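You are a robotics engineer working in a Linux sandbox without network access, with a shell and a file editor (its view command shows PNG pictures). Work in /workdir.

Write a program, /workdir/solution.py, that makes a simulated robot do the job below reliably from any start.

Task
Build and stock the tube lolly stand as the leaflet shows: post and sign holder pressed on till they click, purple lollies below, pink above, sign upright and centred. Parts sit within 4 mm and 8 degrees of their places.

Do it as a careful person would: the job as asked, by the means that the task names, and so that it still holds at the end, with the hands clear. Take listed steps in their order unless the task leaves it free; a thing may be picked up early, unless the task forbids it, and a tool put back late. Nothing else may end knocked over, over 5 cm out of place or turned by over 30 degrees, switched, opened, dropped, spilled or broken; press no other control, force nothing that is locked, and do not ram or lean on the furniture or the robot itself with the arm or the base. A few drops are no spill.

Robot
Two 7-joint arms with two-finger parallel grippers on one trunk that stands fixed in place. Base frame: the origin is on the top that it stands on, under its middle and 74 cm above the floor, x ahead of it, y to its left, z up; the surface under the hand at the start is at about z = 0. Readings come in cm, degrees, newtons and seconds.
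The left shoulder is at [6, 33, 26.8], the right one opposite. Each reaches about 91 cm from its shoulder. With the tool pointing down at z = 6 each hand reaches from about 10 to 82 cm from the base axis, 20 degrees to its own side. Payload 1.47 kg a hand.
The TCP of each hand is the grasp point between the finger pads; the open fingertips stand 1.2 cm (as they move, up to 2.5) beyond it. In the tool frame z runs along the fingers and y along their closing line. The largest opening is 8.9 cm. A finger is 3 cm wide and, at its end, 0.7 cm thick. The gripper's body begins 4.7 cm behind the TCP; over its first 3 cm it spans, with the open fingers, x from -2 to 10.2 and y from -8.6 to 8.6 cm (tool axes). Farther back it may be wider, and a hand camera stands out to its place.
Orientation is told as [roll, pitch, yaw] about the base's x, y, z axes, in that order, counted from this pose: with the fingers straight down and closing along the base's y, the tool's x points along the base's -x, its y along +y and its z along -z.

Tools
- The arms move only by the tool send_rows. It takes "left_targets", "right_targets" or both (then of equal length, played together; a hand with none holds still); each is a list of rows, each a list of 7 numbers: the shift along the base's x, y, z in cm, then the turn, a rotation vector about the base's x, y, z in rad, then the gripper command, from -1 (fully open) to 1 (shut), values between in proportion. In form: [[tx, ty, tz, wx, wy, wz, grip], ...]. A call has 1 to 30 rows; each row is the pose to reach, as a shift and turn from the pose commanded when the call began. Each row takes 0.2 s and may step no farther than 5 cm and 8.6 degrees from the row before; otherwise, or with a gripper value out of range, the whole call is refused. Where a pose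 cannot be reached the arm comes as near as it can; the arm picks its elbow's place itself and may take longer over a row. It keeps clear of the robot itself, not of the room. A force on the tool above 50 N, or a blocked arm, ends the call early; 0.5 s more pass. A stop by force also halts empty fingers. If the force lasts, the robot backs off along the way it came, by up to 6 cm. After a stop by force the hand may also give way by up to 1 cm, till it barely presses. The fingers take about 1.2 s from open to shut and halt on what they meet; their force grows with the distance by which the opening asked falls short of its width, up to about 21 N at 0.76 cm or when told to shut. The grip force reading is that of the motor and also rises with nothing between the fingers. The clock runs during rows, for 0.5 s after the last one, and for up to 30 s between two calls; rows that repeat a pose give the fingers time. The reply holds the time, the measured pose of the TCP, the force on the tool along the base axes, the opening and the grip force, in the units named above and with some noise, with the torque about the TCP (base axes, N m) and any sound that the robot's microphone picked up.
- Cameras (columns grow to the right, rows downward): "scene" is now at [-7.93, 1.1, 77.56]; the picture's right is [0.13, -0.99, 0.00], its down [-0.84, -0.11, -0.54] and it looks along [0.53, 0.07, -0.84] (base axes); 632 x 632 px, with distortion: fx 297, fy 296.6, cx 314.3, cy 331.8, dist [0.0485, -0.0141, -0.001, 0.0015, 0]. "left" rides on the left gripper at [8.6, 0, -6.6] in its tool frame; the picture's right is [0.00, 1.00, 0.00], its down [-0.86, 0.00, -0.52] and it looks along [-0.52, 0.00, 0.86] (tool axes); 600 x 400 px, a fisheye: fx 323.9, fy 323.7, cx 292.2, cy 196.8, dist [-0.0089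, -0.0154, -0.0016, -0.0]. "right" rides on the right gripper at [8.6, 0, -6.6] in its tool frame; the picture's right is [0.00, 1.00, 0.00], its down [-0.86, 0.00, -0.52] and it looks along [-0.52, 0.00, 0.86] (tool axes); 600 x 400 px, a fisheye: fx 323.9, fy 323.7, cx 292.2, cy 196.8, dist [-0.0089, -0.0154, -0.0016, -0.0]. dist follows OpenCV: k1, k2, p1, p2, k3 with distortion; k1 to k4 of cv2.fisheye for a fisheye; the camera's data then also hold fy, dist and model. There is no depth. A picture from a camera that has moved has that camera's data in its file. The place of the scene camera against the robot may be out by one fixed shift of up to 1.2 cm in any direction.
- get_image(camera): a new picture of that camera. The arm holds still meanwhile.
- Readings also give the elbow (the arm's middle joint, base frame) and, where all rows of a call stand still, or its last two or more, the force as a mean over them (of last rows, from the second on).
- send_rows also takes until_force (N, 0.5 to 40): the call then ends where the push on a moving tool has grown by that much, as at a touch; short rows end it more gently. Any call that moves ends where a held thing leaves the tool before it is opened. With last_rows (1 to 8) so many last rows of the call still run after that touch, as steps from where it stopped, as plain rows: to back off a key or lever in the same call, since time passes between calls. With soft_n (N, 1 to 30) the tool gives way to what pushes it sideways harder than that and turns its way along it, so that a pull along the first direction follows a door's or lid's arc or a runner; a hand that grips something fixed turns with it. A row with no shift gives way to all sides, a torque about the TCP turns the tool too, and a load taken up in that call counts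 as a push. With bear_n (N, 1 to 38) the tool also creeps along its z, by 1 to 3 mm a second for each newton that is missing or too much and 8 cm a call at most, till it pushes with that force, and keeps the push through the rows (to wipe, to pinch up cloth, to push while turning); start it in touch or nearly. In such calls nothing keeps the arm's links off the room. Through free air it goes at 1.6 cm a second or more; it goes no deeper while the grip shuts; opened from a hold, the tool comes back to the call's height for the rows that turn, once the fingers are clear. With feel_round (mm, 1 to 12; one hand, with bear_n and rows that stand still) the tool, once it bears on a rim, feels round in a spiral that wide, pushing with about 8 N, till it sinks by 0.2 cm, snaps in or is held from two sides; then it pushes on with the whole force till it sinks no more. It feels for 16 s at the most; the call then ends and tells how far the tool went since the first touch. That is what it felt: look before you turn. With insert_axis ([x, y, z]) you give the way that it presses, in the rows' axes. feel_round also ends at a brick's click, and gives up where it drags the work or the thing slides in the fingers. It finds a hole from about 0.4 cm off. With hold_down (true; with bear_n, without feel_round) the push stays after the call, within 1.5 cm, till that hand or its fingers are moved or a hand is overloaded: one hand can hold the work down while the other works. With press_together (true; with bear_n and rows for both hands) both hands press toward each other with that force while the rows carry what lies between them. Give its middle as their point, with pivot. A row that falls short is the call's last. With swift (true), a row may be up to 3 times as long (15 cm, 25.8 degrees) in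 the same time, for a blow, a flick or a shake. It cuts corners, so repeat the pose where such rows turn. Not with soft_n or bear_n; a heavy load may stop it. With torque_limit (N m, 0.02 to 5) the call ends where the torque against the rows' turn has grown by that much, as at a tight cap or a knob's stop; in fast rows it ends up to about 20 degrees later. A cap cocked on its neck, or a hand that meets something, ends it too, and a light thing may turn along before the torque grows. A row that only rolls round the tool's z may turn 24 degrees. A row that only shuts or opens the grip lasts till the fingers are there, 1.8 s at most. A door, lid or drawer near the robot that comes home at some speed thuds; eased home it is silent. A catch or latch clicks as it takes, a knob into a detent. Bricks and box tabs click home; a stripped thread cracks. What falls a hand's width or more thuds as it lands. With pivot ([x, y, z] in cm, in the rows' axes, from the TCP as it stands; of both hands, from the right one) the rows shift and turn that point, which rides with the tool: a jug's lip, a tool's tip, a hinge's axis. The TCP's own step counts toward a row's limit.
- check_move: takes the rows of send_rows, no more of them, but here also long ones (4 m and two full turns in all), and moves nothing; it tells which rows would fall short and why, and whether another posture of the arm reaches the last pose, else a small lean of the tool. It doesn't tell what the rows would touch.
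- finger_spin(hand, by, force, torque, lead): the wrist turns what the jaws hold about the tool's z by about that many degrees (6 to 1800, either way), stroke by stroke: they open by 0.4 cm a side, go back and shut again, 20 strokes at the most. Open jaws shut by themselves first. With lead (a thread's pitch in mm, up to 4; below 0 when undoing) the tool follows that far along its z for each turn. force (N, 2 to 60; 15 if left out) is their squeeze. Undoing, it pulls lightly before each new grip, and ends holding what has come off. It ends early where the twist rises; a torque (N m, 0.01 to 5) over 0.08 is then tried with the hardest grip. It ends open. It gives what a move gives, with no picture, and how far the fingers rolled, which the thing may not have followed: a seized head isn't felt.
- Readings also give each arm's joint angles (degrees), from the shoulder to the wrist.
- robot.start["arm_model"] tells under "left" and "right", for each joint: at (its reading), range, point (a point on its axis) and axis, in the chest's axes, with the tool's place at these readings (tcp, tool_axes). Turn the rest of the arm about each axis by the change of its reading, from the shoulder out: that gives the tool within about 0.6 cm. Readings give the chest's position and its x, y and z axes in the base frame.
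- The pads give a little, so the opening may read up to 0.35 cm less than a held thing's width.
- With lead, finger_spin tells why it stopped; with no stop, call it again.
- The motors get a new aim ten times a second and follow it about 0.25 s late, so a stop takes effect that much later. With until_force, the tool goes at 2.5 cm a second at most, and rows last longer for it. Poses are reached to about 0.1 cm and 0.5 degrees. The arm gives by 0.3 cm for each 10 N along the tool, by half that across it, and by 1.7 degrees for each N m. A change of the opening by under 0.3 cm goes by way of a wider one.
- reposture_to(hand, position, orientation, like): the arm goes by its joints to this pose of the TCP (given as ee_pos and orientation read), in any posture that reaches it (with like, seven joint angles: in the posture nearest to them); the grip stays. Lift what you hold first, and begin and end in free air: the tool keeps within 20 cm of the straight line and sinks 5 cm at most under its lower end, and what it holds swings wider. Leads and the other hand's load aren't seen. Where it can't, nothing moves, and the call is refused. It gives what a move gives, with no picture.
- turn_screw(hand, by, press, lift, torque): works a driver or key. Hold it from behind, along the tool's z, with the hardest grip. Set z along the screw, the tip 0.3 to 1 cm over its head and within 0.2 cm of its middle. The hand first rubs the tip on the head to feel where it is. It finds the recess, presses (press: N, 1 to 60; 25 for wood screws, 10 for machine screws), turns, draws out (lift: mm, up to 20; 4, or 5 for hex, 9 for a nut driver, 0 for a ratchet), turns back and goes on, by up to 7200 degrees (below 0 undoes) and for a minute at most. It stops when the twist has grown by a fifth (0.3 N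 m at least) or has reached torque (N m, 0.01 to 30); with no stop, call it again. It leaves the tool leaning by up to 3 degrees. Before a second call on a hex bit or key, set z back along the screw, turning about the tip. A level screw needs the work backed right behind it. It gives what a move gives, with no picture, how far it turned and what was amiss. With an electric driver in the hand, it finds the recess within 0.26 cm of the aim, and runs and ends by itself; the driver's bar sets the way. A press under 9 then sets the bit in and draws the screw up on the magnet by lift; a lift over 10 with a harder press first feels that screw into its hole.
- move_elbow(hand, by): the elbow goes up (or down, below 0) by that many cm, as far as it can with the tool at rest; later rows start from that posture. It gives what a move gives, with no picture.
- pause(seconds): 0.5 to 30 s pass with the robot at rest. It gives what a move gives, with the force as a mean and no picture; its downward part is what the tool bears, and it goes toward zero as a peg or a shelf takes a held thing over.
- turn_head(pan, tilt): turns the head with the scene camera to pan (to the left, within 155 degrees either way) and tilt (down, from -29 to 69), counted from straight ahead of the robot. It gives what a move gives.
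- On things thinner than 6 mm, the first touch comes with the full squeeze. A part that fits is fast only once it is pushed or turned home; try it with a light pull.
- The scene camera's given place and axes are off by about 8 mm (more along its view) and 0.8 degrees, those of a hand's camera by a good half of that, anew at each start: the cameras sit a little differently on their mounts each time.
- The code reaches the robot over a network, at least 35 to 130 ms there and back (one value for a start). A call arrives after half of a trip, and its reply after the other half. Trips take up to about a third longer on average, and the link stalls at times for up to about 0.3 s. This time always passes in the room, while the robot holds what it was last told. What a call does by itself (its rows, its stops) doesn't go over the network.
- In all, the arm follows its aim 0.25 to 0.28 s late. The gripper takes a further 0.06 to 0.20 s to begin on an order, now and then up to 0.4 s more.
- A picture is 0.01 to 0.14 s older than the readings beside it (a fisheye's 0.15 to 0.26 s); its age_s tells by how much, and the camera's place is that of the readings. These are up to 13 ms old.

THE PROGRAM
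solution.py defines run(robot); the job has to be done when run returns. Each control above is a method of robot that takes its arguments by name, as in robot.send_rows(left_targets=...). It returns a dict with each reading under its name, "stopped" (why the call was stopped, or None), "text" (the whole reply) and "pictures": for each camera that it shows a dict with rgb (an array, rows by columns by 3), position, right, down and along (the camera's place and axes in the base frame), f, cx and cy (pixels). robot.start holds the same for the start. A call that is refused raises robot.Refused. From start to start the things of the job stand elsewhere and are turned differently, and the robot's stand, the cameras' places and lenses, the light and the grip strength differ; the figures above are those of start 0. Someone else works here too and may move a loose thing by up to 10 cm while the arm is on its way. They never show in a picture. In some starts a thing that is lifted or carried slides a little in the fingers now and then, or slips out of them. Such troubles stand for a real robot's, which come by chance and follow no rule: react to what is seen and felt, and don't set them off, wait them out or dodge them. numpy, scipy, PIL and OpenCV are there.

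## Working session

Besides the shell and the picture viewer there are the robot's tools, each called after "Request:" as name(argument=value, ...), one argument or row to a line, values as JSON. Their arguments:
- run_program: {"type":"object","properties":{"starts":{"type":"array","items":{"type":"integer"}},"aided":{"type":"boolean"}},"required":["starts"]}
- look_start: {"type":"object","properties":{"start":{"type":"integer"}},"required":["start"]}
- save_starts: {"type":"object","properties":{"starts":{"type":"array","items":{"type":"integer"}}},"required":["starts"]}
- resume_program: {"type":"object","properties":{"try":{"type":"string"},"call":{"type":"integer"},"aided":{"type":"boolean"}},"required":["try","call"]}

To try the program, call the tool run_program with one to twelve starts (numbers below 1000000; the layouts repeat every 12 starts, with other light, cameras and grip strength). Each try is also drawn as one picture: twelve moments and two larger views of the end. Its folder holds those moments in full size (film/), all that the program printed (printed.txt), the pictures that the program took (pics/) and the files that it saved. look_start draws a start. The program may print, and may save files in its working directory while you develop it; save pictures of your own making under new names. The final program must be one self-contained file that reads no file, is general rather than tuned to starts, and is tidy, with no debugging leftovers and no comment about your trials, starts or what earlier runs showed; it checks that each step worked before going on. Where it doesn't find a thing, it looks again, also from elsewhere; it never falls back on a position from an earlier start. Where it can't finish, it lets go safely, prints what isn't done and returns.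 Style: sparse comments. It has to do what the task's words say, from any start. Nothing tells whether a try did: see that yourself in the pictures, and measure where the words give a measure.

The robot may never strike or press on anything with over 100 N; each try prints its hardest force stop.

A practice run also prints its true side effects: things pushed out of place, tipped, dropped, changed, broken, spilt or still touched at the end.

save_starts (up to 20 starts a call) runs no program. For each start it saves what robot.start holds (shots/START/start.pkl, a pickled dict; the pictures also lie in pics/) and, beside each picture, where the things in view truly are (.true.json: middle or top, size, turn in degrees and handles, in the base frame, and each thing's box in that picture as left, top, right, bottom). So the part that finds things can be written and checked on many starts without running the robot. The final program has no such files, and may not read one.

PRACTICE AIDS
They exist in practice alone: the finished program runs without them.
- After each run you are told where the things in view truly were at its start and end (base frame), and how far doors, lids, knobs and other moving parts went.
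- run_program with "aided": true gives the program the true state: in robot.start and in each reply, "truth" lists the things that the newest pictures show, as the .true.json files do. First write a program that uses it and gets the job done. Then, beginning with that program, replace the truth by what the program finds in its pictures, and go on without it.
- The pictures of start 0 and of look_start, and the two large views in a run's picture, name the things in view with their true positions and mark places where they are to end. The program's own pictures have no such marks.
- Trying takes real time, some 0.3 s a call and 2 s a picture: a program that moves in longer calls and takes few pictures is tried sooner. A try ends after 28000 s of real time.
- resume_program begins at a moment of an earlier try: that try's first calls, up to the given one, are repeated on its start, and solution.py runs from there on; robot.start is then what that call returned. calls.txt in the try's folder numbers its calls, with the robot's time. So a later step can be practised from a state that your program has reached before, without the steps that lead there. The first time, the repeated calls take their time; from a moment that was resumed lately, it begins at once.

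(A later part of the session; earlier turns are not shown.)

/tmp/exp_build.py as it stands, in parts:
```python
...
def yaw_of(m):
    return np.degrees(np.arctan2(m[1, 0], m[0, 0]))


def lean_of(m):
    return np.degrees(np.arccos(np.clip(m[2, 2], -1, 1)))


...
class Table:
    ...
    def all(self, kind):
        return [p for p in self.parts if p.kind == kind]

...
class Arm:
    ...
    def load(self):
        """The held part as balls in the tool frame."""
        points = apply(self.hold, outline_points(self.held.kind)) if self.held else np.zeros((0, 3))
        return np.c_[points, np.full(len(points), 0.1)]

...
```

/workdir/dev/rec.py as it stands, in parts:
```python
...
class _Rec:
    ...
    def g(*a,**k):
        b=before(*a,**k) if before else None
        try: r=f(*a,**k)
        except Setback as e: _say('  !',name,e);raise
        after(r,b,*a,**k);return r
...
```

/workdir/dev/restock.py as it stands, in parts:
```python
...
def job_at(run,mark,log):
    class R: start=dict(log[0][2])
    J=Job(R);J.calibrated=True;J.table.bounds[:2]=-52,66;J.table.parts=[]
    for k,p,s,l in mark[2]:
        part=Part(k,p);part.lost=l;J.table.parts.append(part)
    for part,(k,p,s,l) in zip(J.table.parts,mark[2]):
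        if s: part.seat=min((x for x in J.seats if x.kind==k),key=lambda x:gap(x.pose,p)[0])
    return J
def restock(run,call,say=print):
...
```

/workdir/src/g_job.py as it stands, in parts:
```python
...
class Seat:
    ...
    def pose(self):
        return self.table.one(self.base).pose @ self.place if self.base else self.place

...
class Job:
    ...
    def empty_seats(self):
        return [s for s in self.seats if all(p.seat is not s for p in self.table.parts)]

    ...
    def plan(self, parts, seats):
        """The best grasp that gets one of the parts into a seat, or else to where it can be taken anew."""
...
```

```bash
cd /workdir && cat dev/t1.py dev/restock.py dev/drop.py dev/rec.py /tmp/lim.py /tmp/sub.py dev/mkresume.py; cat dev/finals.py | head -50
```

```text
exec(open('/workdir/dev/lib.py').read());exec(open('/workdir/dev/fake.py').read())
import sys
EDGE={0:-52,1:-52,2:-47,3:-57,4:-52,5:-52,6:-52,7:-52,8:-63,9:-55.5,10:-52.5,11:-51.5}
def mkjob(s):
    R=Fake(s);J=Job(R);J.table.parts=truth_parts(s);J.table.bounds[:2]=EDGE[s],62
    for a in J.arms: R.put(a.hand,a.chain.solve(a.rest)[0][0]);J.link.state=R.st
    return R,J
def show(g): return '%s %s %s cost %.1f pitch %.0f w %.1f'%(g.kind,g.source[:3,3],g.arm.hand,g.total,lean_of(g.pose@frame(rotation=TOOL_DOWN)),g.width)
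def step(R,J,loose,seats,say=print):
    for i in range(4):
        t=time.time();g=J.plan(loose,seats)
        if not g: say('  NO PLAN',loose[0].kind,[p.pose[:3,3] for p in loose],'%.0fs'%(time.time()-t));return False
        a,part=g.arm,g.part;R.put(a.hand,a.chain.solve(a.rest)[0][0]);J.link.state=R.st;a.tucked=False
        a.other.make_way(g.source@g.pose);a.open_to(g.opening);tk=a.other.tucked
        if not a.travel(backed(g.source@g.pose,7)): a.shunned.append(g.source@g.pose);say('  no route',show(g));continue
        for S in (seats,None):
            S=S or J.spare_seats(part)
            c,pose,seat=min([(*best_turn(a,part.kind,[s.pose],g.pose,g.width,g.width+.8,J.nearby(part.kind),[part]),s) for s in S],key=lambda c:c[0])
            if np.isfinite(c): break
        if g.total>5 or S is not seats or i or tk or a.other.tucked: say('  ',show(g),'tuck'*bool(tk),'late tuck'*bool(a.other.tucked and not tk),'direct' if S is seats else 'restage %s lean %.0f'%(pose[:3,3],lean_of(pose)),'%.0fs'%(time.time()-t))
        part.pose=pose
        if S is seats: part.seat=seat;return True
    return False
if __name__=='__main__':
  for s in map(int,sys.argv[1:]):
    R,J=mkjob(s);print('--',s)
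    while seats:=J.empty_seats():
        seats=[x for x in seats if x.kind==seats[0].kind];loose=[p for p in J.table.all(seats[0].kind) if not p.seat]
        if not step(R,J,loose,seats): loose[0].pose,loose[0].seat=seats[0].pose,seats[0]
"""python3 dev/restock.py RUN:CALL ... : take_stock offline on the survey that ended at that call, from the state before it"""
exec(open('/workdir/dev/lib.py').read());exec(open('/workdir/dev/fake.py').read())
import sys
def job_at(run,mark,log):
    class R: start=dict(log[0][2])
    J=Job(R);J.calibrated=True;J.table.bounds[:2]=-52,66;J.table.parts=[]
    for k,p,s,l in mark[2]:
        part=Part(k,p);part.lost=l;J.table.parts.append(part)
    for part,(k,p,s,l) in zip(J.table.parts,mark[2]):
        if s: part.seat=min((x for x in J.seats if x.kind==k),key=lambda x:gap(x.pose,p)[0])
    return J
def restock(run,call,say=print):
    marks=pickle.load(open('/workdir/runs/%s/marks.pkl'%run,'rb'));log=pickle.load(open('/workdir/runs/%s/log.pkl'%run,'rb'))
    i=max(i for i,m in enumerate(marks) if m[1]=='stock' and m[0]<=call);m,before=marks[i],marks[i-1]
    J=job_at(run,before,log);cams={h:Camera() for h in HANDS}
    for h in HANDS:
        cams[h].mount=m[3][h][0]
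        if before[3][h][1] and not m[3][h][1]: min(J.table.all(before[3][h][1][0]),key=lambda p:bool(p.seat)-p.pose[2,3]/100).lost=True
    V=runviews(run,cams,max(before[0],m[0]-48),m[0]);t=time.time();J.take_stock(V)
    say('==',run,m[0],len(V),'views %.0fs'%(time.time()-t),'missing',[k for k,n in STOCK.items() if len(J.table.all(k))<n],'empty',len(J.empty_seats()))
    for p in J.table.parts:
        e=err(V,p.kind,p.pose) if p.kind in GRIPS else None
        if e is not None and (np.abs(e*(1,1,1,.03,.06)).max()>.25 or lean_of(p.pose)>3 or (not p.seat and p.pose[2,3]>1)): say('   ',p.kind,'seated'*bool(p.seat),p.pose[:3,3],'lean %.0f'%lean_of(p.pose),e)
    return J,V
if __name__=='__main__':
    for x in sys.argv[1:]: restock(x.split(':')[0],int(x.split(':')[1]))

# practice only: let go of parts on their way
_LIMIT=1300
_ODDS={'post':.6,'tier':.6,'holder':.6,'purple':.2,'pink':.25,'sign':1.0};_LEFT={'post':1,'tier':1,'holder':1,'purple':2,'pink':2,'sign':1}
_RNG=[]
_take=Arm.take
def _doom(a,part,hold):
    if not _RNG: _RNG.append(np.random.default_rng(int(abs(a.camera.mount[:3,3]).sum()*1e6)))
    _take(a,part,hold);a.doom=_LEFT[part.kind]>0 and _RNG[0].random()<_ODDS[part.kind]
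    if part.kind not in LOLLIES: _LEFT[part.kind]=0
Arm.take=_doom
_hop=Arm.hop
def _drop_hop(a,q):
    if a.held and a.doom:
        a.doom=False;_LEFT[a.held.kind]-=1
        _hop(a,a.joints+(q-a.joints)*_RNG[0].uniform(0.05,1))
        _say('DROP',a.held.kind,a.held.pose[:3,3])
        a.link.call('send_rows',**{a.hand+'_targets':[[0,0,0,0,0,0,float(1-2*(a.width+1.5)/8.9)]]*3})
        a.rows([np.zeros(6)]*8)
    _hop(a,q)
Arm.hop=_drop_hop


# ---- development recorder
import pickle as _pk, traceback as _tb
np.set_printoptions(precision=2,suppress=True,linewidth=200)
_KN={'foot':'weighted stand foot','tier':'upper tier','sign':'stand sign','post':'stand post','holder':'sign holder','purple':'purple tube lolly','pink':'pink tube lolly','leaflet':'leaflet','tray':'lolly tray','block':'parts block','rest':'sign rest'}
_HT={'foot':1.9,'tier':1.2,'sign':4.5,'post':7.35,'holder':3.9,'purple':4,'pink':4,'tray':1.1,'block':1.3,'rest':1}
_OUT=[];_LIMIT=900
def _say(*a): _OUT.append('%4d '%(len(REC.log)-1)+' '.join(str(x) for x in a))
def _err(kind,pose,last=2):
    c=apply(pose,(9.65,0,13.3) if kind=='leaflet' else (0,0,_HT[kind]))
    T=[t for tr in REC.truths[:-last-1:-1] for t in tr if _KN[kind] in t['name']]
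    if not T: return str(c)
    t=min(T,key=lambda t:np.linalg.norm(c-t['centre']))
    return 'err'+str(np.r_[c-t['centre'],0 if kind in LOLLIES else wrap(yaw_of(pose)-t['yaw']+(90 if kind=='leaflet' else 0),90 if kind=='tray' else 180),lean_of(pose)-t['tilt']])
class _Rec:
    def __init__(s, robot):
        s._r=robot; s.start=robot.start; s.Refused=robot.Refused; s.log=[('start',{},robot.start)]; s.truths=[];s.fits=[];s.marks=[]
    def __getattr__(s,name):
        f=getattr(s._r,name)
        def call(**k):
            if len(s.log)>_LIMIT: raise RuntimeError('call limit')
            try: r=f(**k)
            except s.Refused as e:
                s.log.append((name,k,str(e))); _say('  [refused %s: %s]'%(name,str(e)[:200])); raise
            s.log.append((name,k,r))
            if name=='get_image': s.truths.append(r.get('truth') or [])
            extra=[l for l in r['text'].split('\n') if not l.startswith(('left','right','chest','head','clock','taken','truth'))]
            extra=[l.replace('stopped in row 3 ','').replace('; the commanded pose is now the measured one','') for l in extra if 'as much as was asked' not in l and 'stops so far' not in l and 'every row is' not in l]
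            if extra: _say('  [%s %s]'%(name,extra))
            return r
        return call
_fit_part=fit_part
def fit_part(views,kind,*a,**k):
    f=_fit_part(views,kind,*a,**k);REC.fits.append((kind.replace('held ',''),f.support,np.array(f.each),f.count,f.pose));del REC.fits[:-30];return f
def _last(kind,pose):
    F=[f for f in REC.fits if f[0]==kind and np.allclose(f[4],pose)] or [f for f in REC.fits if f[0]==kind]
    return 'sup %s n%d'%(F[-1][2],F[-1][3]) if F else ''
def _wrap(cls,name,after,before=None):
    raw=cls.__dict__[name];f=raw.__func__ if isinstance(raw,staticmethod) else raw
    def g(*a,**k):
        b=before(*a,**k) if before else None
        try: r=f(*a,**k)
        except Setback as e: _say('  !',name,e);raise
        after(r,b,*a,**k);return r
    setattr(cls,name,staticmethod(g) if isinstance(raw,staticmethod) else g)
def _mark(j,tag): REC.marks.append((len(REC.log)-1,tag,[(p.kind,p.pose,bool(p.seat),p.lost) for p in j.table.parts],{a.hand:(a.camera.mount,a.held and (a.held.kind,a.hold)) for a in j.arms}))
def _stock(r,b,j,views):
    _mark(j,'stock')
    _say('STOCK',len(views),'views; edges',j.table.bounds,[np.r_[a.camera.mount[:3,3],np.degrees(rotvec(a.camera.mount[:3,:3]))] for a in j.arms] if not b else '')
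    for p in j.table.parts:
        e=_err(p.kind,p.pose,len(views)+8)
        if not e.startswith('err') or np.abs(np.array(e[4:-1].split(),float)*(1,1,1,.06,.06)).max()>(1.2 if p.kind=='leaflet' else .25) or lean_of(p.pose)>3: _say('     ',p.kind,'seated'*bool(p.seat),p.pose[:3,3],'lean %.0f'%lean_of(p.pose),e)
    _say('      missing',[k for k,n in STOCK.items() if len(j.table.all(k))<n],'empty',len(j.empty_seats()))
_wrap(Job,'take_stock',_stock,lambda j,v:j.calibrated)
def _pick0(j,g): _say('PICK',g.kind,g.arm.hand,g.source[:3,3],'lean %.0f cost %.1f pitch %.0f'%(lean_of(g.source),g.total,lean_of(g.pose@frame(rotation=TOOL_DOWN))))
def _pick1(r,b,j,g): _mark(j,'picked');_say('   picked',r,'w',g.arm.width)
_wrap(Job,'pick',_pick1,_pick0)
def _shut(a):
    if not REC.fits: return
    F=REC.fits[-1];F=max([f for f in REC.fits[-9:] if f[0]=='post'],key=lambda f:f[1]) if F[0]=='post' else F
    _say('   hover',_err(F[0],F[4],3),'sup',F[2],'n',F[3])
_wrap(Arm,'shut',lambda *a:None,_shut)
def _base(r,b,j,views):
    for p,q in b: _say('   base',p.kind,_err(p.kind,p.pose),_last(p.kind,np.eye(4)),'moved %.2f %.1f'%gap(q,p.pose))
_wrap(Job,'sight_stand',_base,lambda j,v:[(p,p.pose) for p in j.table.parts if p.kind=='foot' or p.kind=='tier' and p.seat])
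_wrap(Job,'press_on',lambda r,b,j,p,s:b<len(REC.log) and _say('   press',r),lambda *a:len(REC.log))
_wrap(Job,'centre_sign',lambda r,b,j:[_say('   signfit',_err('sign',f[4],4),apply(inverse(j.table.one('sign').pose)@f[4],4.5*UP),round(lean_of(f[4]),1),f[2]) if f[0]=='sign' else _say('      slot',_err('holder',f[4])) for f in REC.fits],lambda *a:REC.fits.clear())
def _hold(r,b,j,a,views):
    _mark(j,'hold');d=a.hold@inverse(b)
    _say('   hold','' if r else 'UNSEEN',_err(a.held.kind,a.held.pose),_last(a.held.kind,a.held.pose),'tip moved',(a.hold-b)[:3,3],'swing %.1f'%np.degrees(rotvec(d[:3,:3])[1]))
_wrap(Job,'sight_hold',_hold,lambda j,a,v:a.hold)
_wrap(Job,'push_home',lambda r,b,j,a,s,w:_say('   push',r,'off',(a.held.pose-s.pose)[:3,3],'F',a.reading('contact_force')))
def _place(r,b,j,a,s): _mark(j,'placed');_say('   placed',r,'seat'*bool(b.seat),_err(b.kind,b.pose),_last(b.kind,b.pose))
_wrap(Job,'place',_place,lambda j,a,s:a.held)
_wrap(Job,'call_witness',lambda r,b,j,a,s:r or _say('   no witness'))
_run=run
def run(robot):
    global REC
    REC=_Rec(robot); t=time.time(); c=time.process_time()
    try: _run(REC)
    except Exception: _say(_tb.format_exc());print(_tb.format_exc().strip().split('\n')[-1])
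    finally:
        if type(robot).__name__!='Replay':
            open('dev.txt','w').write('\n'.join(_OUT)+'\n')
            for n,k,r in REC.log:
                for p in (r.get('pictures') or {}).values() if isinstance(r,dict) else (): p.pop('rgb',None)
            _pk.dump(REC.log,open('log.pkl','wb'));_pk.dump(REC.marks,open('marks.pkl','wb'))
        print('calls %d, real %.0f s, cpu %.0f s'%(len(REC.log),time.time()-t,time.process_time()-c))
_LIMIT=1000
def sub(f,a,b,n=1):
    s=open(f).read(); assert s.count(a)>=1,(f,a); assert n==0 or s.count(a)==n,(f,a,s.count(a)); open(f,'w').write(s.replace(a,b))
A='src/e_arm.py';P='src/f_plan.py';G='src/g_job.py';Z='src/c_zsearch.py';V='src/c_vision.py'
"""python3 dev/mkresume.py RUN markcall right left -> /tmp/res.py, which restores the program's knowledge"""
import pickle,sys,numpy as np
marks=pickle.load(open('/workdir/runs/%s/marks.pkl'%sys.argv[1],'rb'));m=[m for m in marks if m[0]<=int(sys.argv[2])][-1]
parts=[(k,np.round(p,5).tolist(),s,l) for k,p,s,l in m[2]];mounts={h:np.round(v[0],6).tolist() for h,v in m[3].items()}
open('/tmp/res.py','w').write('''
_init=Job.__init__
def _restore(j,robot):
    _init(j,robot);j.calibrated=True;j.table.bounds[:2]=%s,%s;j.table.parts=[]
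    def fix(p): p=np.array(p);return frame(p[:3,3],Rotation.from_matrix(p[:3,:3]).as_matrix())
    for k,p,s,l in %r: j.table.parts.append(Part(k,fix(p),s or None));j.table.parts[-1].lost=l
    for p in j.table.parts:
        if p.seat: p.seat=min((s for s in j.seats if s.kind==p.kind),key=lambda s:gap(s.pose,p.pose)[0])
        elif p.kind in HOME_DEPTH and lean_of(p.pose)<1: j.homes[p.kind]=Seat(j.table,p.kind,None,p.pose,HOME_DEPTH[p.kind])
    for a in j.arms: a.camera.mount=fix(%r[a.hand]);a.grip=float(np.clip(1-2*a.width/8.9,-1,1))
Job.__init__=_restore
'''%(sys.argv[3],sys.argv[4],parts,mounts))
print(m[0],m[1])
import pickle,glob,os,sys,numpy as np
for d in sorted(glob.glob('/workdir/runs/0*')):
    if int(os.path.basename(d)[:3])<int(sys.argv[1]) or not os.path.exists(d+'/log.pkl'): continue
    log=pickle.load(open(d+'/log.pkl','rb'));T={}
    for n,k,r in log[-45:]:
        if n=='get_image':
            for t in r.get('truth') or []: T[t['name']]=t
    if 'stand sign' in T and T['stand sign']['centre'][2]>20:
        s=T['stand sign'];a=np.radians(s['yaw']);R=np.array([[np.cos(a),np.sin(a)],[-np.sin(a),np.cos(a)]]);f=np.array(T['weighted stand foot']['centre'][:2])
        print(os.path.basename(d),*['%s %s t%d'%(n[-6:],np.round(R@(np.array(T[n]['centre'][:2])-f),2),T[n]['tilt']) for n in ('stand sign','sign holder','upper tier') if n in T],s['centre'][2])
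```

```bash
cd /workdir && cat dev/lib.py dev/replay.py dev/calls.py
```

```text
import glob,pickle,time,os
for _f in sorted(glob.glob('/workdir/src/*.py'),key=lambda f:f.replace('a_','a0')): exec(compile(open(_f).read(),_f,'exec'))
np.set_printoptions(precision=2,suppress=True,linewidth=170)
def tool_of(st,h): return frame(st[h+'_ee_pos'],Rotation.from_euler('xyz',st[h+'_orientation'],degrees=True).as_matrix()@TOOL_DOWN)
COLS=[cylinder(5,0,31,None,6,y) for y in (-33,33)]
def loadlog(path):
    log=pickle.load(open('/workdir/runs/'+path+'/log.pkl','rb'));F=iter(picfiles(path))
    for n,k,r in log:
        if n=='get_image' and 'rgb' not in r['pictures'][k['camera']]: r['pictures'][k['camera']]['rgb']=cv2.imread(next(F))[...,::-1].copy()
    return log
def logviews(path,cams=None,learn=True):
    log=loadlog(path);out=[];last=log[0][2]
    cams=cams or {h:Camera() for h in HANDS}
    for i,(n,k,r) in enumerate(log):
        if isinstance(r,dict) and 'clock' in r: last=r
        if n=='get_image':
            h=k['camera'];T=tool_of(last,h)
            v=View(r['pictures'][h],cams[h],finger_solids(T,last[h+'_width'])+COLS+TRUNK);v.hand=h;v.truth=r.get('truth');v.call=i;v.state=last;v.tool=T;out.append(v)
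            if learn and len(out)<=13: v.learn_table()
    return out
KN={'foot':'weighted stand foot','tier':'upper tier','sign':'stand sign','post':'stand post','holder':'sign holder','purple':'purple tube lolly','pink':'pink tube lolly','leaflet':'leaflet','tray':'lolly tray','block':'parts block','rest':'sign rest'}
HT={'foot':1.9,'tier':1.2,'sign':4.5,'post':7.35,'holder':3.9,'purple':4,'pink':4,'tray':1.1,'block':1.3,'rest':1}
def centre(kind,pose): return apply(pose,(9.65,0,13.3) if kind=='leaflet' else (0,0,HT[kind]))
def truths(V,kind):
    T={}
    for v in V:
        for t in v.truth or []:
            if KN[kind] in t['name']: T[tuple(t['centre'])]=t
    return list(T.values())
def err(V,kind,pose):
    c=centre(kind,pose);T=truths(V,kind)
    if not T: return None
    t=min(T,key=lambda t:np.linalg.norm(c-t['centre']))
    return np.r_[c-t['centre'],0 if kind in('purple','pink') else wrap(yaw_of(pose)-t['yaw']+(90 if kind=='leaflet' else 0),90 if kind=='tray' else 180),lean_of(pose)-t['tilt']]
def bgr(v,gain=1.4): return np.ascontiguousarray((255*(v.rgb[...,::-1]/255.)**(1/gain)).astype(np.uint8))
def tile(ims,cols,out):
    H=max(i.shape[0] for i in ims);W=max(i.shape[1] for i in ims)
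    ims=[np.pad(i,((0,H-i.shape[0]),(0,W-i.shape[1]),(0,0))) for i in ims]
    while len(ims)%cols: ims.append(ims[0]*0)
    cv2.imwrite('/workdir/pics/'+out,np.vstack([np.hstack(ims[i:i+cols]) for i in range(0,len(ims),cols)]))
def draw(v,kind,pose,others=(),size=380,pad=12,gain=1.4,marks=True):
    e=Edges(v,kind,pose,2,others);pts=e.expected if len(e.expected) else v.project(pose[:3,3])[None]
    c=(pts.max(0)+pts.min(0))/2;r=(pts.max(0)-pts.min(0)).max()/2+pad;s=size/(2*r)
    M=np.array([[-s,0,size/2+s*c[0]],[0,-s,size/2+s*c[1]]]);im=cv2.warpAffine(bgr(v,gain),M,(size,size),flags=cv2.INTER_CUBIC)
    if marks:
      for p,f,w,o in zip(e.expected,e.found,e.weight,e.outline):
        P=lambda p:tuple(int(x) for x in np.round((M@np.r_[p,1])*16))
        cv2.circle(im,P(p),20,((0,255,0) if o else (255,255,0)) if w>.3 else (0,0,255),-1,cv2.LINE_AA,4)
        if w>.3: cv2.line(im,P(p),P(f),(255,0,255),1,cv2.LINE_AA,4)
    return im
def ortho(v,o,ex,ey,w,h,s=40,grid=1.,gain=1.5):
    a=np.arange(w[0]*s,w[1]*s)/s;b=np.arange(h[1]*s,h[0]*s,-1)/s
    P=np.array(o,float)+a[None,:,None]*np.array(ex,float)+b[:,None,None]*np.array(ey,float)
    uv=v.project(P).astype(np.float32);im=cv2.remap(bgr(v,gain),uv[...,0],uv[...,1],cv2.INTER_CUBIC);ov=im.copy()
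    for x in np.arange(np.ceil(w[0]/grid)*grid,w[1],grid):
        u=int(round((x-w[0])*s));cv2.line(ov,(u,0),(u,im.shape[0]),(255,0,0),1);[cv2.putText(i,'%g'%x,(u+1,10),0,.35,(0,255,255)) for i in (im,ov)]
    for y in np.arange(np.ceil(h[0]/grid)*grid,h[1],grid):
        u=int(round((h[1]-y)*s));cv2.line(ov,(0,u),(im.shape[1],u),(255,0,0),1);[cv2.putText(i,'%g'%y,(0,u-1),0,.35,(0,255,255)) for i in (im,ov)]
    return cv2.addWeighted(im,.75,ov,.25,0)
def cams_of(m):
    cams={h:Camera() for h in HANDS}
    for h,x in zip(HANDS,np.reshape(m,(2,6))): cams[h].mount=twist(x)
    return cams
def mv(c): return np.r_[c.mount[:3,3],np.degrees(rotvec(c.mount[:3,:3]))]
def tagged(run,cams):
    V={v.call:v for v in logviews(run,cams,learn=False)};D={}
    for i,t,h,hold in pickle.load(open('/workdir/runs/%s/tags.pkl'%run,'rb')):
        V[i].hold=hold;D.setdefault(t,V[i])
    return D
def picfiles(run): return sorted([f for f in glob.glob('/workdir/runs/%s/pics/*.png'%run) if not os.path.basename(f).startswith('000_')],key=lambda f:int(os.path.basename(f).split('_')[0]))
def readpic(f):
    import json
    p=json.load(open(f[:-4]+'.json'));p['rgb']=cv2.imread(f)[...,::-1].copy();return p
def rawsheet(run,idx,cols=4,scale=.55,out='a.png'):
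    F=picfiles(run);ims=[]
    for i in idx:
        im=cv2.resize((255*(cv2.imread(F[i])/255.)**(1/1.3)).astype(np.uint8),None,fx=scale,fy=scale,interpolation=cv2.INTER_AREA);cv2.putText(im,'%d %s'%(i,os.path.basename(F[i])[:-4]),(3,14),0,.45,(0,255,255));ims.append(im)
    tile(ims,cols,out)
def state_at(run,call,log=None):
    """views and table as the program had them at the first mark from this call on"""
    marks=pickle.load(open('/workdir/runs/%s/marks.pkl'%run,'rb'));m=next(m for m in marks if m[0]>=call)
    T=Table();T.parts=[Part(k,p) for k,p,s,l in m[2] if not l];cams={h:Camera() for h in HANDS}
    for h in HANDS: cams[h].mount=m[3][h][0]
    return m,T,cams
def runviews(run,cams,lo=0,hi=10**9):
    log=pickle.load(open('/workdir/runs/'+run+'/log.pkl','rb'));F=picfiles(run);F=iter(F[len(F)-sum(n=='get_image' for n,k,r in log):]);out=[];last=log[0][2];n0=0
    class L: state=last
    T=Table();A={h:Arm(L,h,T) for h in HANDS};A['left'].other,A['right'].other=A['right'],A['left'];time.sleep=lambda s:None
    for i,(n,k,r) in enumerate(log):
        if isinstance(r,dict) and 'clock' in r: L.state=r
        if n=='get_image':
            f=next(F);n0+=1;h=k['camera']
            if n0>13 and not lo<=i<=hi: continue
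            r['pictures'][h]['rgb']=cv2.imread(f)[...,::-1].copy();L.call=lambda *a,**k:r;A[h].camera=cams[h];v=A[h].look()
            v.hand=h;v.truth=r.get('truth');v.call=i;v.state=L.state;v.tool=A[h].tool
            if n0<=13: v.learn_table()
            if lo<=i<=hi: out.append(v)
    return out
"""python3 dev/replay.py RUN [calls]: feeds a recorded run's replies to the present program for as long as it asks the same"""
import sys
exec(open('/workdir/dev/lib.py').read());exec(open('/workdir/dev/rec.py').read())
time.sleep=lambda s:None
class Replay:
    class Refused(Exception): pass
    def __init__(s,run,n):
        s.log=loadlog(run)[:n];s.start=s.log[0][2];s.i=0
    def __getattr__(s,name):
        def call(**k):
            s.i+=1
            if s.i>=len(s.log) or s.log[s.i][0]!=name: raise KeyboardInterrupt
            r=s.log[s.i][2]
            if isinstance(r,str): raise s.Refused(r)
            return r
        return call
R=Replay(sys.argv[1],int(sys.argv[2]) if len(sys.argv)>2 else 10**6)
try: run(R)
except KeyboardInterrupt: pass
print('followed to',R.i,'of',len(R.log));print('\n'.join(l[:150] for l in _OUT[:int(sys.argv[3]) if len(sys.argv)>3 else 8]))
import pickle,numpy as np,sys
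log=pickle.load(open('/workdir/runs/%s/log.pkl'%sys.argv[1],'rb'))
for i in range(int(sys.argv[2]),int(sys.argv[3])):
    n,k,r=log[i];h=k.get('hand') or k.get('camera') or [x for x in ('left','right') if x+'_targets' in k][0]
    a={a:np.round(b,1).tolist() for a,b in k.items() if a in('position','orientation','like','until_force')}
    if n=='send_rows': a['rows']=(len(k[h+'_targets']),np.round(k[h+'_targets'][-1],2).tolist())
    print(i,n[:6],h,a,r if isinstance(r,str) else (r[h+'_ee_pos'],r[h+'_joint angles'] if 'q' in sys.argv else r[h+'_contact_force'],r[h+'_width'],(r['stopped'] or '')[:30]) if h+'_ee_pos' in r else '')
```

```bash
cd /workdir && (time python3 dev/t1.py 0 1 2 3 4 5 > /tmp/t1a.txt 2>&1) 2>&1 | grep real & (cd /workdir; time python3 dev/t1.py 6 7 8 9 10 11 > /tmp/t1b.txt 2>&1) 2>&1 | grep real; wait; cat /tmp/t1a.txt /tmp/t1b.txt
```

```text
real	4m15.258s
real	5m40.684s
-- 0
   pink [ 14.6 -18.    0. ] left cost 4.1 pitch 0 w 2.1 tuck  direct 7s
   pink [ 20.2 -16.9   0. ] left cost 5.2 pitch 0 w 2.1 tuck  direct 4s
-- 1
   holder [23.87 -0.11  0.94] left cost 11.0 pitch 90 w 1.3   restage [27.93 18.42  0.8 ] lean 90 68s
   holder [27.93 18.42  0.8 ] left cost 4.6 pitch 60 w 4.0   direct 2s
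-- 2
   purple [12.8 24.4  0. ] left cost 7.5 pitch 30 w 2.1   direct 4s
   tier [24.6 28.4  0. ] left cost 5.3 pitch 30 w 2.0   direct 2s
-- 3
   purple [15.2 13.3  0. ] right cost 2.1 pitch 0 w 2.1 tuck  direct 2s
   sign [ 16.3 -14.7   0.6] left cost 1.6 pitch 0 w 0.3 tuck  direct 1s
-- 4
   pink [  6.3 -22.3   0. ] left cost 9.7 pitch 30 w 2.1 tuck  direct 7s
-- 5
-- 6
   purple [13.2 25.9  0. ] left cost 8.9 pitch 30 w 2.1   direct 3s
-- 7
  NO PLAN purple [array([ 9.9, 25.6,  0. ])] 6s
   holder [26.34  5.23  1.09] right cost 6.8 pitch 60 w 1.4 tuck  direct 4s
   pink [ 14.9 -13.5   0. ] left cost 3.0 pitch 0 w 2.1 tuck  direct 2s
-- 8
   tier [13.4 19.2  0. ] right cost 3.0 pitch 0 w 2.0 tuck  direct 1s
-- 9
   purple [ 8.1 43.8  0. ] left cost 6.2 pitch 30 w 2.1   direct 4s
   pink [  4.7 -15.8   0. ] left cost 4.3 pitch 15 w 2.1 tuck  direct 4s
-- 10
   holder [13.7 18.4  0. ] right cost 2.6 pitch 0 w 1.4 tuck  direct 1s
-- 11
   pink [ 14.6 -19.5   0. ] left cost 4.2 pitch 0 w 2.1 tuck  direct 6s
```

```bash
cd /workdir && cat dev/fake.py; for s in 88 89 90; do echo == $s; tail -n 32 runs/040_start$s/dev.txt | cut -c1-170; done
```

```text
import json,pickle
def truth_parts(s):
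    V=logviews('006_start%d'%s,learn=False);T={}
    for v in V:
        for t in v.truth or []: T[(t['name'],tuple(t['centre']))]=t
    for c in ['scene','left','right']:
        for t in json.load(open(f'/workdir/shots/{s}/pics/000_{c}.true.json'))['things']: T[(t['name'],tuple(t['centre']))]=t
    out=[]
    for t in T.values():
        k=[k for k in KN if KN[k] in t['name']]
        if not k: continue
        k=k[0];c=np.array(t['centre'])
        if k=='leaflet': P=upright(c[0]-9.65,c[1],0,t['yaw']+90)
        else:
            P=upright(*c,t['yaw'])
            if t['tilt']>30: P=LYING[s](c)
            P=P@frame((0,0,-HT[k]))
        out.append(Part(k,P))
    return out
LYING={1:lambda c:frame(c,turn('z',176)@turn('x',-92)),7:lambda c:frame(c,turn('z',-58)@turn('y',-81))}
class Fake:
    class Refused(Exception): pass
    def __init__(s,n):
        s.start=pickle.load(open('/workdir/shots/%d/start.pkl'%n,'rb'));s.C={h:Chain(s.start,h) for h in HANDS};s.st=dict(s.start);s.calls=0
    def put(s,h,q):
        P=s.C[h].forward(q)[0];s.st=dict(s.st);s.st.update({h+'_joint angles':list(q),h+'_ee_pos':P[:3,3],h+'_orientation':Rotation.from_matrix(P[:3,:3]@TOOL_DOWN).as_euler('xyz',degrees=True),'text':'','stopped':None})
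    def send_rows(s,**k):
        s.calls+=1
        for h in HANDS:
            if h+'_targets' in k:
                P=tool_of(s.st,h);q=np.array(s.st[h+'_joint angles'],float)
                for r in k[h+'_targets']:
                    q=s.C[h].solve([frame(P[:3,3]+r[:3],cv2.Rodrigues(np.array(r[3:6]))[0]@P[:3,:3])],q)[0][0]
                s.put(h,q)
                s.st[h+'_width']=max((1-r[6])*4.45,getattr(s,'w',0))
        return s.st
    def reposture_to(s,hand,position,orientation,like):
        s.calls+=1;s.put(hand,np.array(like));return s.st
== 88
    job.work()
    ~~~~~~~~^^
  File "solution.py", line 1408, in work
    filled = self.fill([s for s in seats if s.kind == seats[0].kind])
  File "solution.py", line 1569, in fill
    if not self.pick(grasp):
           ~~~~~~~~~^^^^^^^
  File "solution.py", line 1898, in g
    try: r=f(*a,**k)
           ~^^^^^^^^
  File "solution.py", line 1640, in pick
    if any(arm.try_travel(aim @ frame((0, side * y, -z)), 1.0, room=1.0) for y, z in ((6, 9), (6, 14), (3, 9))):
       ~~~^^^^^^^^^^^^^^^^^^^^^^^^^^^^^^^^^^^^^^^^^^^^^^^^^^^^^^^^^^^^^^^^^^^^^^^^^^^^^^^^^^^^^^^^^^^^^^^^^^^^^
  File "solution.py", line 1640, in <genexpr>
    if any(arm.try_travel(aim @ frame((0, side * y, -z)), 1.0, room=1.0) for y, z in ((6, 9), (6, 14), (3, 9))):
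           ~~~~~~~~~~~~~~^^^^^^^^^^^^^^^^^^^^^^^^^^^^^^^^^^^^^^^^^^^^^^^
  File "solution.py", line 1165, in try_travel
    self.hop(q)
    ~~~~~~~~^^^
  File "solution.py", line 1964, in _drop_hop
    _hop(a,q)
    ~~~~^^^^^
  File "solution.py", line 1087, in hop
    reply = self.link.call("reposture_to", hand=self.hand, position=pose[:3, 3].tolist(),
                           orientation=angles.tolist(), like=stop.tolist())
  File "solution.py", line 931, in call
    reply = getattr(self.robot, name)(**arguments)
  File "solution.py", line 1877, in call
    if len(s.log)>_LIMIT: raise RuntimeError('call limit')
                          ^^^^^^^^^^^^^^^^^^^^^^^^^^^^^^^^
RuntimeError: call limit

== 89
 287       holder  [10.33 -5.25  0.  ] lean 0 err[-0.07 -0.05  0.   -4.82  0.  ]
 287       missing [] empty 9
 329 STOCK 15 views; edges [-52.   66.5  66. ] 
 329       post  [17.79 10.15  0.8 ] lean 0 err[-0.01 -0.05 -0.05  4.29  0.  ]
 329       purple  [47.34  9.85  1.07] lean 88 err[-0.04  0.05  0.08  0.   -1.63]
 329       holder  [10.33 -5.25  0.  ] lean 0 err[-0.07 -0.05  0.   -4.82  0.  ]
 329       missing [] empty 9
 365 STOCK 15 views; edges [-52.   66.5  66. ] 
 365       post  [17.79 10.15  0.8 ] lean 0 err[-0.01 -0.05 -0.05  4.29  0.  ]
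 365       purple  [47.34  9.85  1.07] lean 88 err[-0.04  0.05  0.08  0.   -1.63]
 365       holder  [10.33 -5.25  0.  ] lean 0 err[-0.07 -0.05  0.   -4.82  0.  ]
 365       missing [] empty 9
 397 STOCK 15 views; edges [-52.   66.5  66. ] 
 397       post  [17.79 10.15  0.8 ] lean 0 err[-0.01 -0.05 -0.05  4.29  0.  ]
 397       purple  [47.34  9.85  1.07] lean 88 err[-0.04  0.05  0.08  0.   -1.63]
 397       holder  [10.33 -5.25  0.  ] lean 0 err[-0.07 -0.05  0.   -4.82  0.  ]
 397       missing [] empty 9
 429 STOCK 15 views; edges [-52.   66.5  66. ] 
 429       post  [17.79 10.15  0.8 ] lean 0 err[-0.01 -0.05 -0.05  4.29  0.  ]
 429       purple  [47.34  9.85  1.07] lean 88 err[-0.04  0.05  0.08  0.   -1.63]
 429       holder  [10.33 -5.25  0.  ] lean 0 err[-0.07 -0.05  0.   -4.82  0.  ]
 429       missing [] empty 9
 469 STOCK 15 views; edges [-52.   66.5  66. ] 
 469       post  [17.79 10.15  0.8 ] lean 0 err[-0.01 -0.05 -0.05  4.29  0.  ]
 469       purple  [47.34  9.85  1.07] lean 88 err[-0.04  0.05  0.08  0.   -1.63]
 469       holder  [10.33 -5.25  0.  ] lean 0 err[-0.07 -0.05  0.   -4.82  0.  ]
 469       missing [] empty 9
 504 STOCK 15 views; edges [-52.   66.5  66. ] 
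 504       post  [17.79 10.15  0.8 ] lean 0 err[-0.01 -0.05 -0.05  4.29  0.  ]
 504       purple  [47.34  9.85  1.07] lean 88 err[-0.04  0.05  0.08  0.   -1.63]
 504       holder  [10.33 -5.25  0.  ] lean 0 err[-0.07 -0.05  0.   -4.82  0.  ]
 504       missing [] empty 9
== 90
 165    picked True w 2.1
 172    base foot err[ 0.02 -0.    0.   -0.26  0.  ] sup [0.63 0.61] n638 moved 0.00 0.0
 172    hold  err[ 0.01 -0.05 -0.01  0.   -0.56] sup [0.67 0.83] n186 tip moved [-0.1  -0.01  0.11] swing -0.7
 174    push True off [ 0.03 -0.   -0.02] F [-1.   0.8  3.5]
 178    placed True seat err[ 0.01 -0.07  0.    0.    0.  ] sup [0.74 0.92] n163
 214 STOCK 15 views; edges [-52.5  66.   66. ] 
 214       purple  [48.27 21.77  1.07] lean 89 err[ 0.01 -0.03  0.04  0.   -1.07]
 214       missing [] empty 9
 257 STOCK 15 views; edges [-52.5  66.   66. ] 
 257       purple  [48.27 21.77  1.07] lean 89 err[ 0.01 -0.03  0.04  0.   -1.07]
 257       missing [] empty 9
 291 STOCK 15 views; edges [-52.5  66.   66. ] 
 291       purple  [48.27 21.77  1.07] lean 89 err[ 0.01 -0.03  0.04  0.   -1.07]
 291       missing [] empty 9
 327 STOCK 15 views; edges [-52.5  66.   66. ] 
 327       purple  [48.27 21.77  1.07] lean 89 err[ 0.01 -0.03  0.04  0.   -1.07]
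 327       missing [] empty 9
 363 STOCK 15 views; edges [-52.5  66.   66. ] 
 363       purple  [48.27 21.77  1.07] lean 89 err[ 0.01 -0.03  0.04  0.   -1.07]
 363       missing [] empty 9
 395 STOCK 15 views; edges [-52.5  66.   66. ] 
 395       purple  [48.27 21.77  1.07] lean 89 err[ 0.01 -0.03  0.04  0.   -1.07]
 395       missing [] empty 9
 427 STOCK 15 views; edges [-52.5  66.   66. ] 
 427       purple  [48.27 21.77  1.07] lean 89 err[ 0.01 -0.03  0.04  0.   -1.07]
 427       missing [] empty 9
 467 STOCK 15 views; edges [-52.5  66.   66. ] 
 467       purple  [48.27 21.77  1.07] lean 89 err[ 0.01 -0.03  0.04  0.   -1.07]
 467       missing [] empty 9
 501 STOCK 15 views; edges [-52.5  66.   66. ] 
 501       purple  [48.27 21.77  1.07] lean 89 err[ 0.01 -0.03  0.04  0.   -1.07]
 501       missing [] empty 9
```

```bash
cd /workdir && cat > /tmp/t8.py <<'E'
exec(open('/workdir/dev/restock.py').read().split("if __name__")[0])
for run,call in (('040_start89',330),('040_start90',260)):
    marks=pickle.load(open('/workdir/runs/%s/marks.pkl'%run,'rb'));log=pickle.load(open('/workdir/runs/%s/log.pkl'%run,'rb'))
    m=[m for m in marks if m[1]=='stock' and m[0]<=call][-1];J=job_at(run,m,log)
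    for p in J.table.parts: print(p.kind,'S'*bool(p.seat),p.pose[:3,3],'%.0f'%yaw_of(p.pose),p.pose[:3,2] if lean_of(p.pose)>5 else '',end=' | ')
    loose=[p for p in J.table.all('purple') if not p.seat];seats=[s for s in J.empty_seats() if s.kind=='purple']
    t=time.time();g=J.plan(loose,seats);print('\nPLAN',g and (g.arm.hand,g.total,g.width,g.source@g.pose),time.time()-t)
E
python3 /tmp/t8.py; grep -n -v "^ *[0-9]*    *\(base\|hover\)" runs/040_start88/dev.txt | sed -n '/^[0-9]*: 9[0-9][0-9]/,$p' | cut -c1-160 | head -90
```

```text
rest  [ 21.07 -15.09   0.  ] 89  | leaflet  [50.57  9.46  0.  ] -2  | foot  [37.37  5.34  0.  ] 98  | tier  [24.95 24.27  0.  ] 88  | post  [17.79 10.15  0.8 ] -73  | sign  [ 21.07 -15.09   0.6 ] 89  | tray  [32.85 38.84  0.  ] -0  | tray  [ 32.86 -25.16   0.  ] 0  | block  [18.64  6.78  0.  ] 103  | purple S [36.45 11.87  1.8 ] 143  | purple S [30.95  4.35  1.8 ] 128  | purple S [43.91  6.26  1.8 ] 113  | purple  [47.34  9.85  1.07] -91 [-0.05 -1.    0.03] | pink  [ 25.12 -35.98   0.  ] 0  | pink  [23.25 -3.91  0.  ] 0  | pink  [34.42 -7.7   0.  ] 0  | pink  [40.05 -9.12  0.  ] 0  | holder  [10.33 -5.25  0.  ] 12  | 
PLAN None 62.41680455207825
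rest  [19.83 -8.07  0.  ] 95  | leaflet  [49.46  3.54  0.  ] -2  | foot  [35.72  1.4   0.  ] 94  | tier  [35.69 18.92  0.  ] 93  | post  [18.93  9.61  0.8 ] -67  | sign  [19.83 -8.07  0.6 ] 95  | tray  [ 32.98 -25.2    0.  ] 0  | tray  [32.95 38.81  0.  ] 0  | block  [20.08  6.32  0.  ] 109  | purple S [35.34  7.88  1.8 ] 139  | purple S [29.27  0.85  1.8 ] 124  | purple S [42.31  1.83  1.8 ] 64  | purple  [48.27 21.77  1.07] -90 [-0.02 -1.    0.02] | pink  [ 22.91 -19.19   0.  ] 0  | pink  [ 49.36 -31.73   0.  ] 0  | pink  [ 44.1  -14.57   0.  ] 0  | pink  [10.81 -2.99  0.  ] 0  | holder  [23.29 17.68  0.  ] 98  | 
PLAN ('right', np.float64(22.497362382104782), 8.0, array([[ 0.71, -0.02,  0.71, 48.46],
       [ 0.  , -1.  , -0.02, 17.79],
       [ 0.71,  0.02, -0.71,  2.31],
       [ 0.  ,  0.  ,  0.  ,  1.  ]])) 61.2987802028656
148: 903    hold  err[-0.02 -0.09 -0.    0.46  1.38] sup [0.6  0.49] n196 tip moved [ 0.02 -0.01  0.08] swing -1.1
149: 907   [send_rows ['heard: snap']]
150: 907    push True off [ 0.08  0.   -0.03] F [-3.  -3.2 13.3]
151: 910    placed True seat err[ 0.07 -0.08 -3.54  0.45  0.  ] sup [0.61 0.49] n196
152: 910 PICK pink right [ 39.5  -15.94   0.  ] lean 0 cost 2.1 pitch 0
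154: 921    picked True w 2.13
155: 923 DROP pink [37.67  1.55 27.09]
156: 924   [send_rows ['heard: thud, thud']]
157: 926   ! place the pink slipped out of the fingers
158: 966 STOCK 15 views; edges [-56.   61.5  66. ] 
159: 966       tray  [41.76 32.11  0.  ] lean 0 err[-0.04 -0.39  0.    0.11  0.  ]
160: 966       pink  [ 37.93 -10.28   1.19] lean 91 err[-0.06  0.02  0.04  0.    0.79]
161: 966       pink  [32.5  -6.78  1.13] lean 90 err[0.   0.06 0.01 0.   0.2 ]
162: 966       missing [] empty 5
163: 966 PICK pink left [ 17.8  -15.47   0.  ] lean 0 cost 3.3 pitch 0
165: 976    picked True w 2.12
168: 982    hold  err[ 0.02 -0.04  0.05  0.    0.84] sup [0.85 0.84] n129 tip moved [-0.01  0.05 -0.1 ] swing -0.8
169: 984    push True off [-0.   -0.13  0.08] F [-0.9  0.3  3.9]
170: 988    placed True seat err[-0.01 -0.07  0.    0.    0.  ] sup [0.83 0.78] n183
171: 988 PICK pink right [32.5  -6.78  1.13] lean 90 cost 4.4 pitch 45
173:1009    picked True w 2.11
174:1011 DROP pink [20.2  -7.72 12.22]
175:1012   [send_rows ['heard: thud']]
176:1014   ! place the pink slipped out of the fingers
177:1054 STOCK 15 views; edges [-56.   61.5  66. ] 
178:1054       tray  [41.76 32.11  0.  ] lean 0 err[-0.04 -0.39  0.    0.11  0.  ]
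179:1054       pink  [ 37.93 -10.28   1.19] lean 91 err[-0.06  0.02  0.04  0.    0.79]
180:1054       pink  [ 20.12 -10.09   1.18] lean 91 err[ 0.08 -0.05  0.03  0.    0.73]
181:1054       missing ['sign'] empty 4
182:1054 PICK pink right [ 37.93 -10.28   1.19] lean 91 cost 5.5 pitch 60
184:1072    picked True w 2.13
187:1079    hold  err[-0.02  0.07 -0.01  0.    0.27] sup [0.79 0.77] n159 tip moved [-0.04  0.04  0.06] swing -0.1
188:1082    push True off [-0.03  0.06 -0.06] F [-0.4 -0.6  3.3]
189:1086    placed True seat err[-0.  -0.1  0.   0.   0. ] sup [0.58 0.75] n105
190:1086 PICK pink right [  6.25 -22.36   0.  ] lean 0 cost 6.9 pitch 30
192:1097    picked True w 2.18
195:1103    hold  err[-0.01 -0.04  0.    0.    1.22] sup [0.81 0.71] n135 tip moved [-0.12 -0.03  0.03] swing -1.2
196:1105    push True off [-0.   -0.03  0.  ] F [ 0.1 -0.2  3.1]
197:1109    placed True seat err[ 0.05 -0.    0.    0.    0.  ] sup [0.88 0.77] n177
198:1109 PICK pink left [ 20.12 -10.09   1.18] lean 91 cost 8.3 pitch 120
199:1125   ! pick the pink part is not where it was
200:1166 STOCK 15 views; edges [-56.   61.5  66. ] 
201:1166       tray  [41.76 32.11  0.  ] lean 0 err[-0.04 -0.39  0.    0.11  0.  ]
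202:1166       pink  [ 19.98 -10.26   1.39] lean 92 err[-0.   -0.1   0.13  0.    2.32]
203:1166       missing ['sign'] empty 2
204:1166 PICK pink right [ 19.98 -10.26   1.39] lean 92 cost 8.0 pitch 120
205:1174   ! pick the pink part is not where it was
206:1217 STOCK 15 views; edges [-56.   61.5  66. ] 
207:1217       tray  [41.76 32.11  0.  ] lean 0 err[-0.04 -0.39  0.    0.11  0.  ]
208:1217       pink  [ 19.96 -10.16   1.22] lean 91 err[-0.06 -0.07  0.04  0.    1.07]
209:1217       missing ['sign'] empty 2
210:1217 PICK pink left [ 19.96 -10.16   1.22] lean 91 cost 8.5 pitch 120
211:1235   ! pick the fingers met something on their way to the pink part
212:1270 STOCK 15 views; edges [-56.   61.5  66. ] 
213:1270       tray  [41.76 32.11  0.  ] lean 0 err[-0.04 -0.39  0.    0.11  0.  ]
214:1270       pink  [ 19.99 -10.23   1.06] lean 90 err[-0.01 -0.07 -0.    0.   -0.48]
215:1270       missing ['sign'] empty 2
216:1270 PICK pink right [ 19.99 -10.23   1.06] lean 90 cost 9.0 pitch 90
218:1286    picked True w 2.07
219:1286    placed False  err[ 0.07 -0.01  3.51  0.    0.8 ] sup [0.71 0.79 0.78] n109
220:1292    hold  err[ 0.02 -0.06 -0.05  0.   -0.82] sup [0.74 0.  ] n66 tip moved [-0.09 -0.    0.26] swing -1.9
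221:1294    push True off [ 0.02  0.14 -0.1 ] F [0.5 0.4 2.3]
222:1296    placed True  err[ 0.03  0.14 -1.96  0.    1.  ] sup [0.68 0.  ] n66
223:1296 PICK pink left [42.13 -8.3   1.04] lean 90 cost 6.2 pitch 45
224:1300 Traceback (most recent call last):
225:  File "solution.py", line 1936, in run
226:    try: _run(REC)
227:         ~~~~^^^^^
228:  File "solution.py", line 1854, in run
229:    job.work()
230:    ~~~~~~~~^^
231:  File "solution.py", line 1408, in work
232:    filled = self.fill([s for s in seats if s.kind == seats[0].kind])
233:  File "solution.py", line 1569, in fill
234:    if not self.pick(grasp):
235:           ~~~~~~~~~^^^^^^^
236:  File "solution.py", line 1898, in g
237:    try: r=f(*a,**k)
238:           ~^^^^^^^^
239:  File "solution.py", line 1640, in pick
240:    if any(arm.try_travel(aim @ frame((0, side * y, -z)), 1.0, room=1.0) for y, z in ((6, 9), (6, 14), (3, 9))):
241:       ~~~^^^^^^^^^^^^^^^^^^^^^^^^^^^^^^^^^^^^^^^^^^^^^^^^^^^^^^^^^^^^^^^^^^^^^^^^^^^^^^^^^^^^^^^^^^^^^^^^^^^^^
242:  File "solution.py", line 1640, in <genexpr>
243:    if any(arm.try_travel(aim @ frame((0, side * y, -z)), 1.0, room=1.0) for y, z in ((6, 9), (6, 14), (3, 9))):
244:           ~~~~~~~~~~~~~~^^^^^^^^^^^^^^^^^^^^^^^^^^^^^^^^^^^^^^^^^^^^^^^
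245:  File "solution.py", line 1165, in try_travel
246:    self.hop(q)
247:    ~~~~~~~~^^^
248:  File "solution.py", line 1964, in _drop_hop
249:    _hop(a,q)
```

```bash
cd /workdir && for d in runs/0[1-3]*; do if [ -f $d/dev.txt ]; then n=$(grep -c "PICK" $d/dev.txt); s=$(grep "slipped" $d/dev.txt | sed 's/.*the \([a-z]*\) slipped.*/\1/' | tr '\n' ' '); [ $n -ge 6 ] && echo -n "$(basename $d):$n[$s] "; fi; done; echo; python3 dev/restock.py 040_start88:1054 040_start88:1166 2>&1 | cut -c1-150
```

```text
013_start1:6[] 013_start3:14[] 013_start9:13[] 017_start1:15[tier ] 017_start7:6[] 017_start9:12[] 020_start12:12[] 020_start13:14[] 020_start14:23[] 020_start15:13[] 020_start17:13[] 020_start18:13[] 020_start19:73[purple ] 020_start20:13[purple ] 020_start21:12[] 020_start22:12[] 020_start23:12[] 021_start25:16[] 021_start26:12[] 021_start28:12[] 021_start31:13[] 023_start25:13[] 023_start31:12[] 024_start36:12[] 024_start38:13[purple ] 024_start39:12[] 024_start40:12[] 024_start42:13[] 024_start44:10[] 024_start45:20[] 024_start46:15[] 024_start47:20[] 027_start44:10[] 028_start44:6[] 030_start48:14[purple ] 030_start49:13[] 030_start50:12[] 030_start51:13[] 030_start53:12[] 030_start55:12[] 030_start56:12[] 030_start57:15[pink pink ] 030_start58:12[] 030_start59:15[holder ] 038_start74:12[] 038_start75:12[] 038_start76:12[] 038_start77:13[] 038_start78:12[] 038_start79:13[post ] 038_start80:13[pink ] 038_start81:12[] 038_start82:12[] 038_start83:12[] 039_start79:9[holder ] 
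== 040_start88 1054 15 views 9s missing ['sign'] empty 4
    pink  [ 37.93 -10.28   1.19] lean 91 [-0.06  0.02  0.04  0.    0.79]
    pink  [51.98 66.6   0.  ] lean 0 [ 15.08  63.7  -13.     0.     0.  ]
== 040_start88 1166 17 views 10s missing ['sign'] empty 2
    pink  [ 20.12 -10.09   1.18] lean 91 [ 0.08 -0.05  0.03  0.    0.73]
```

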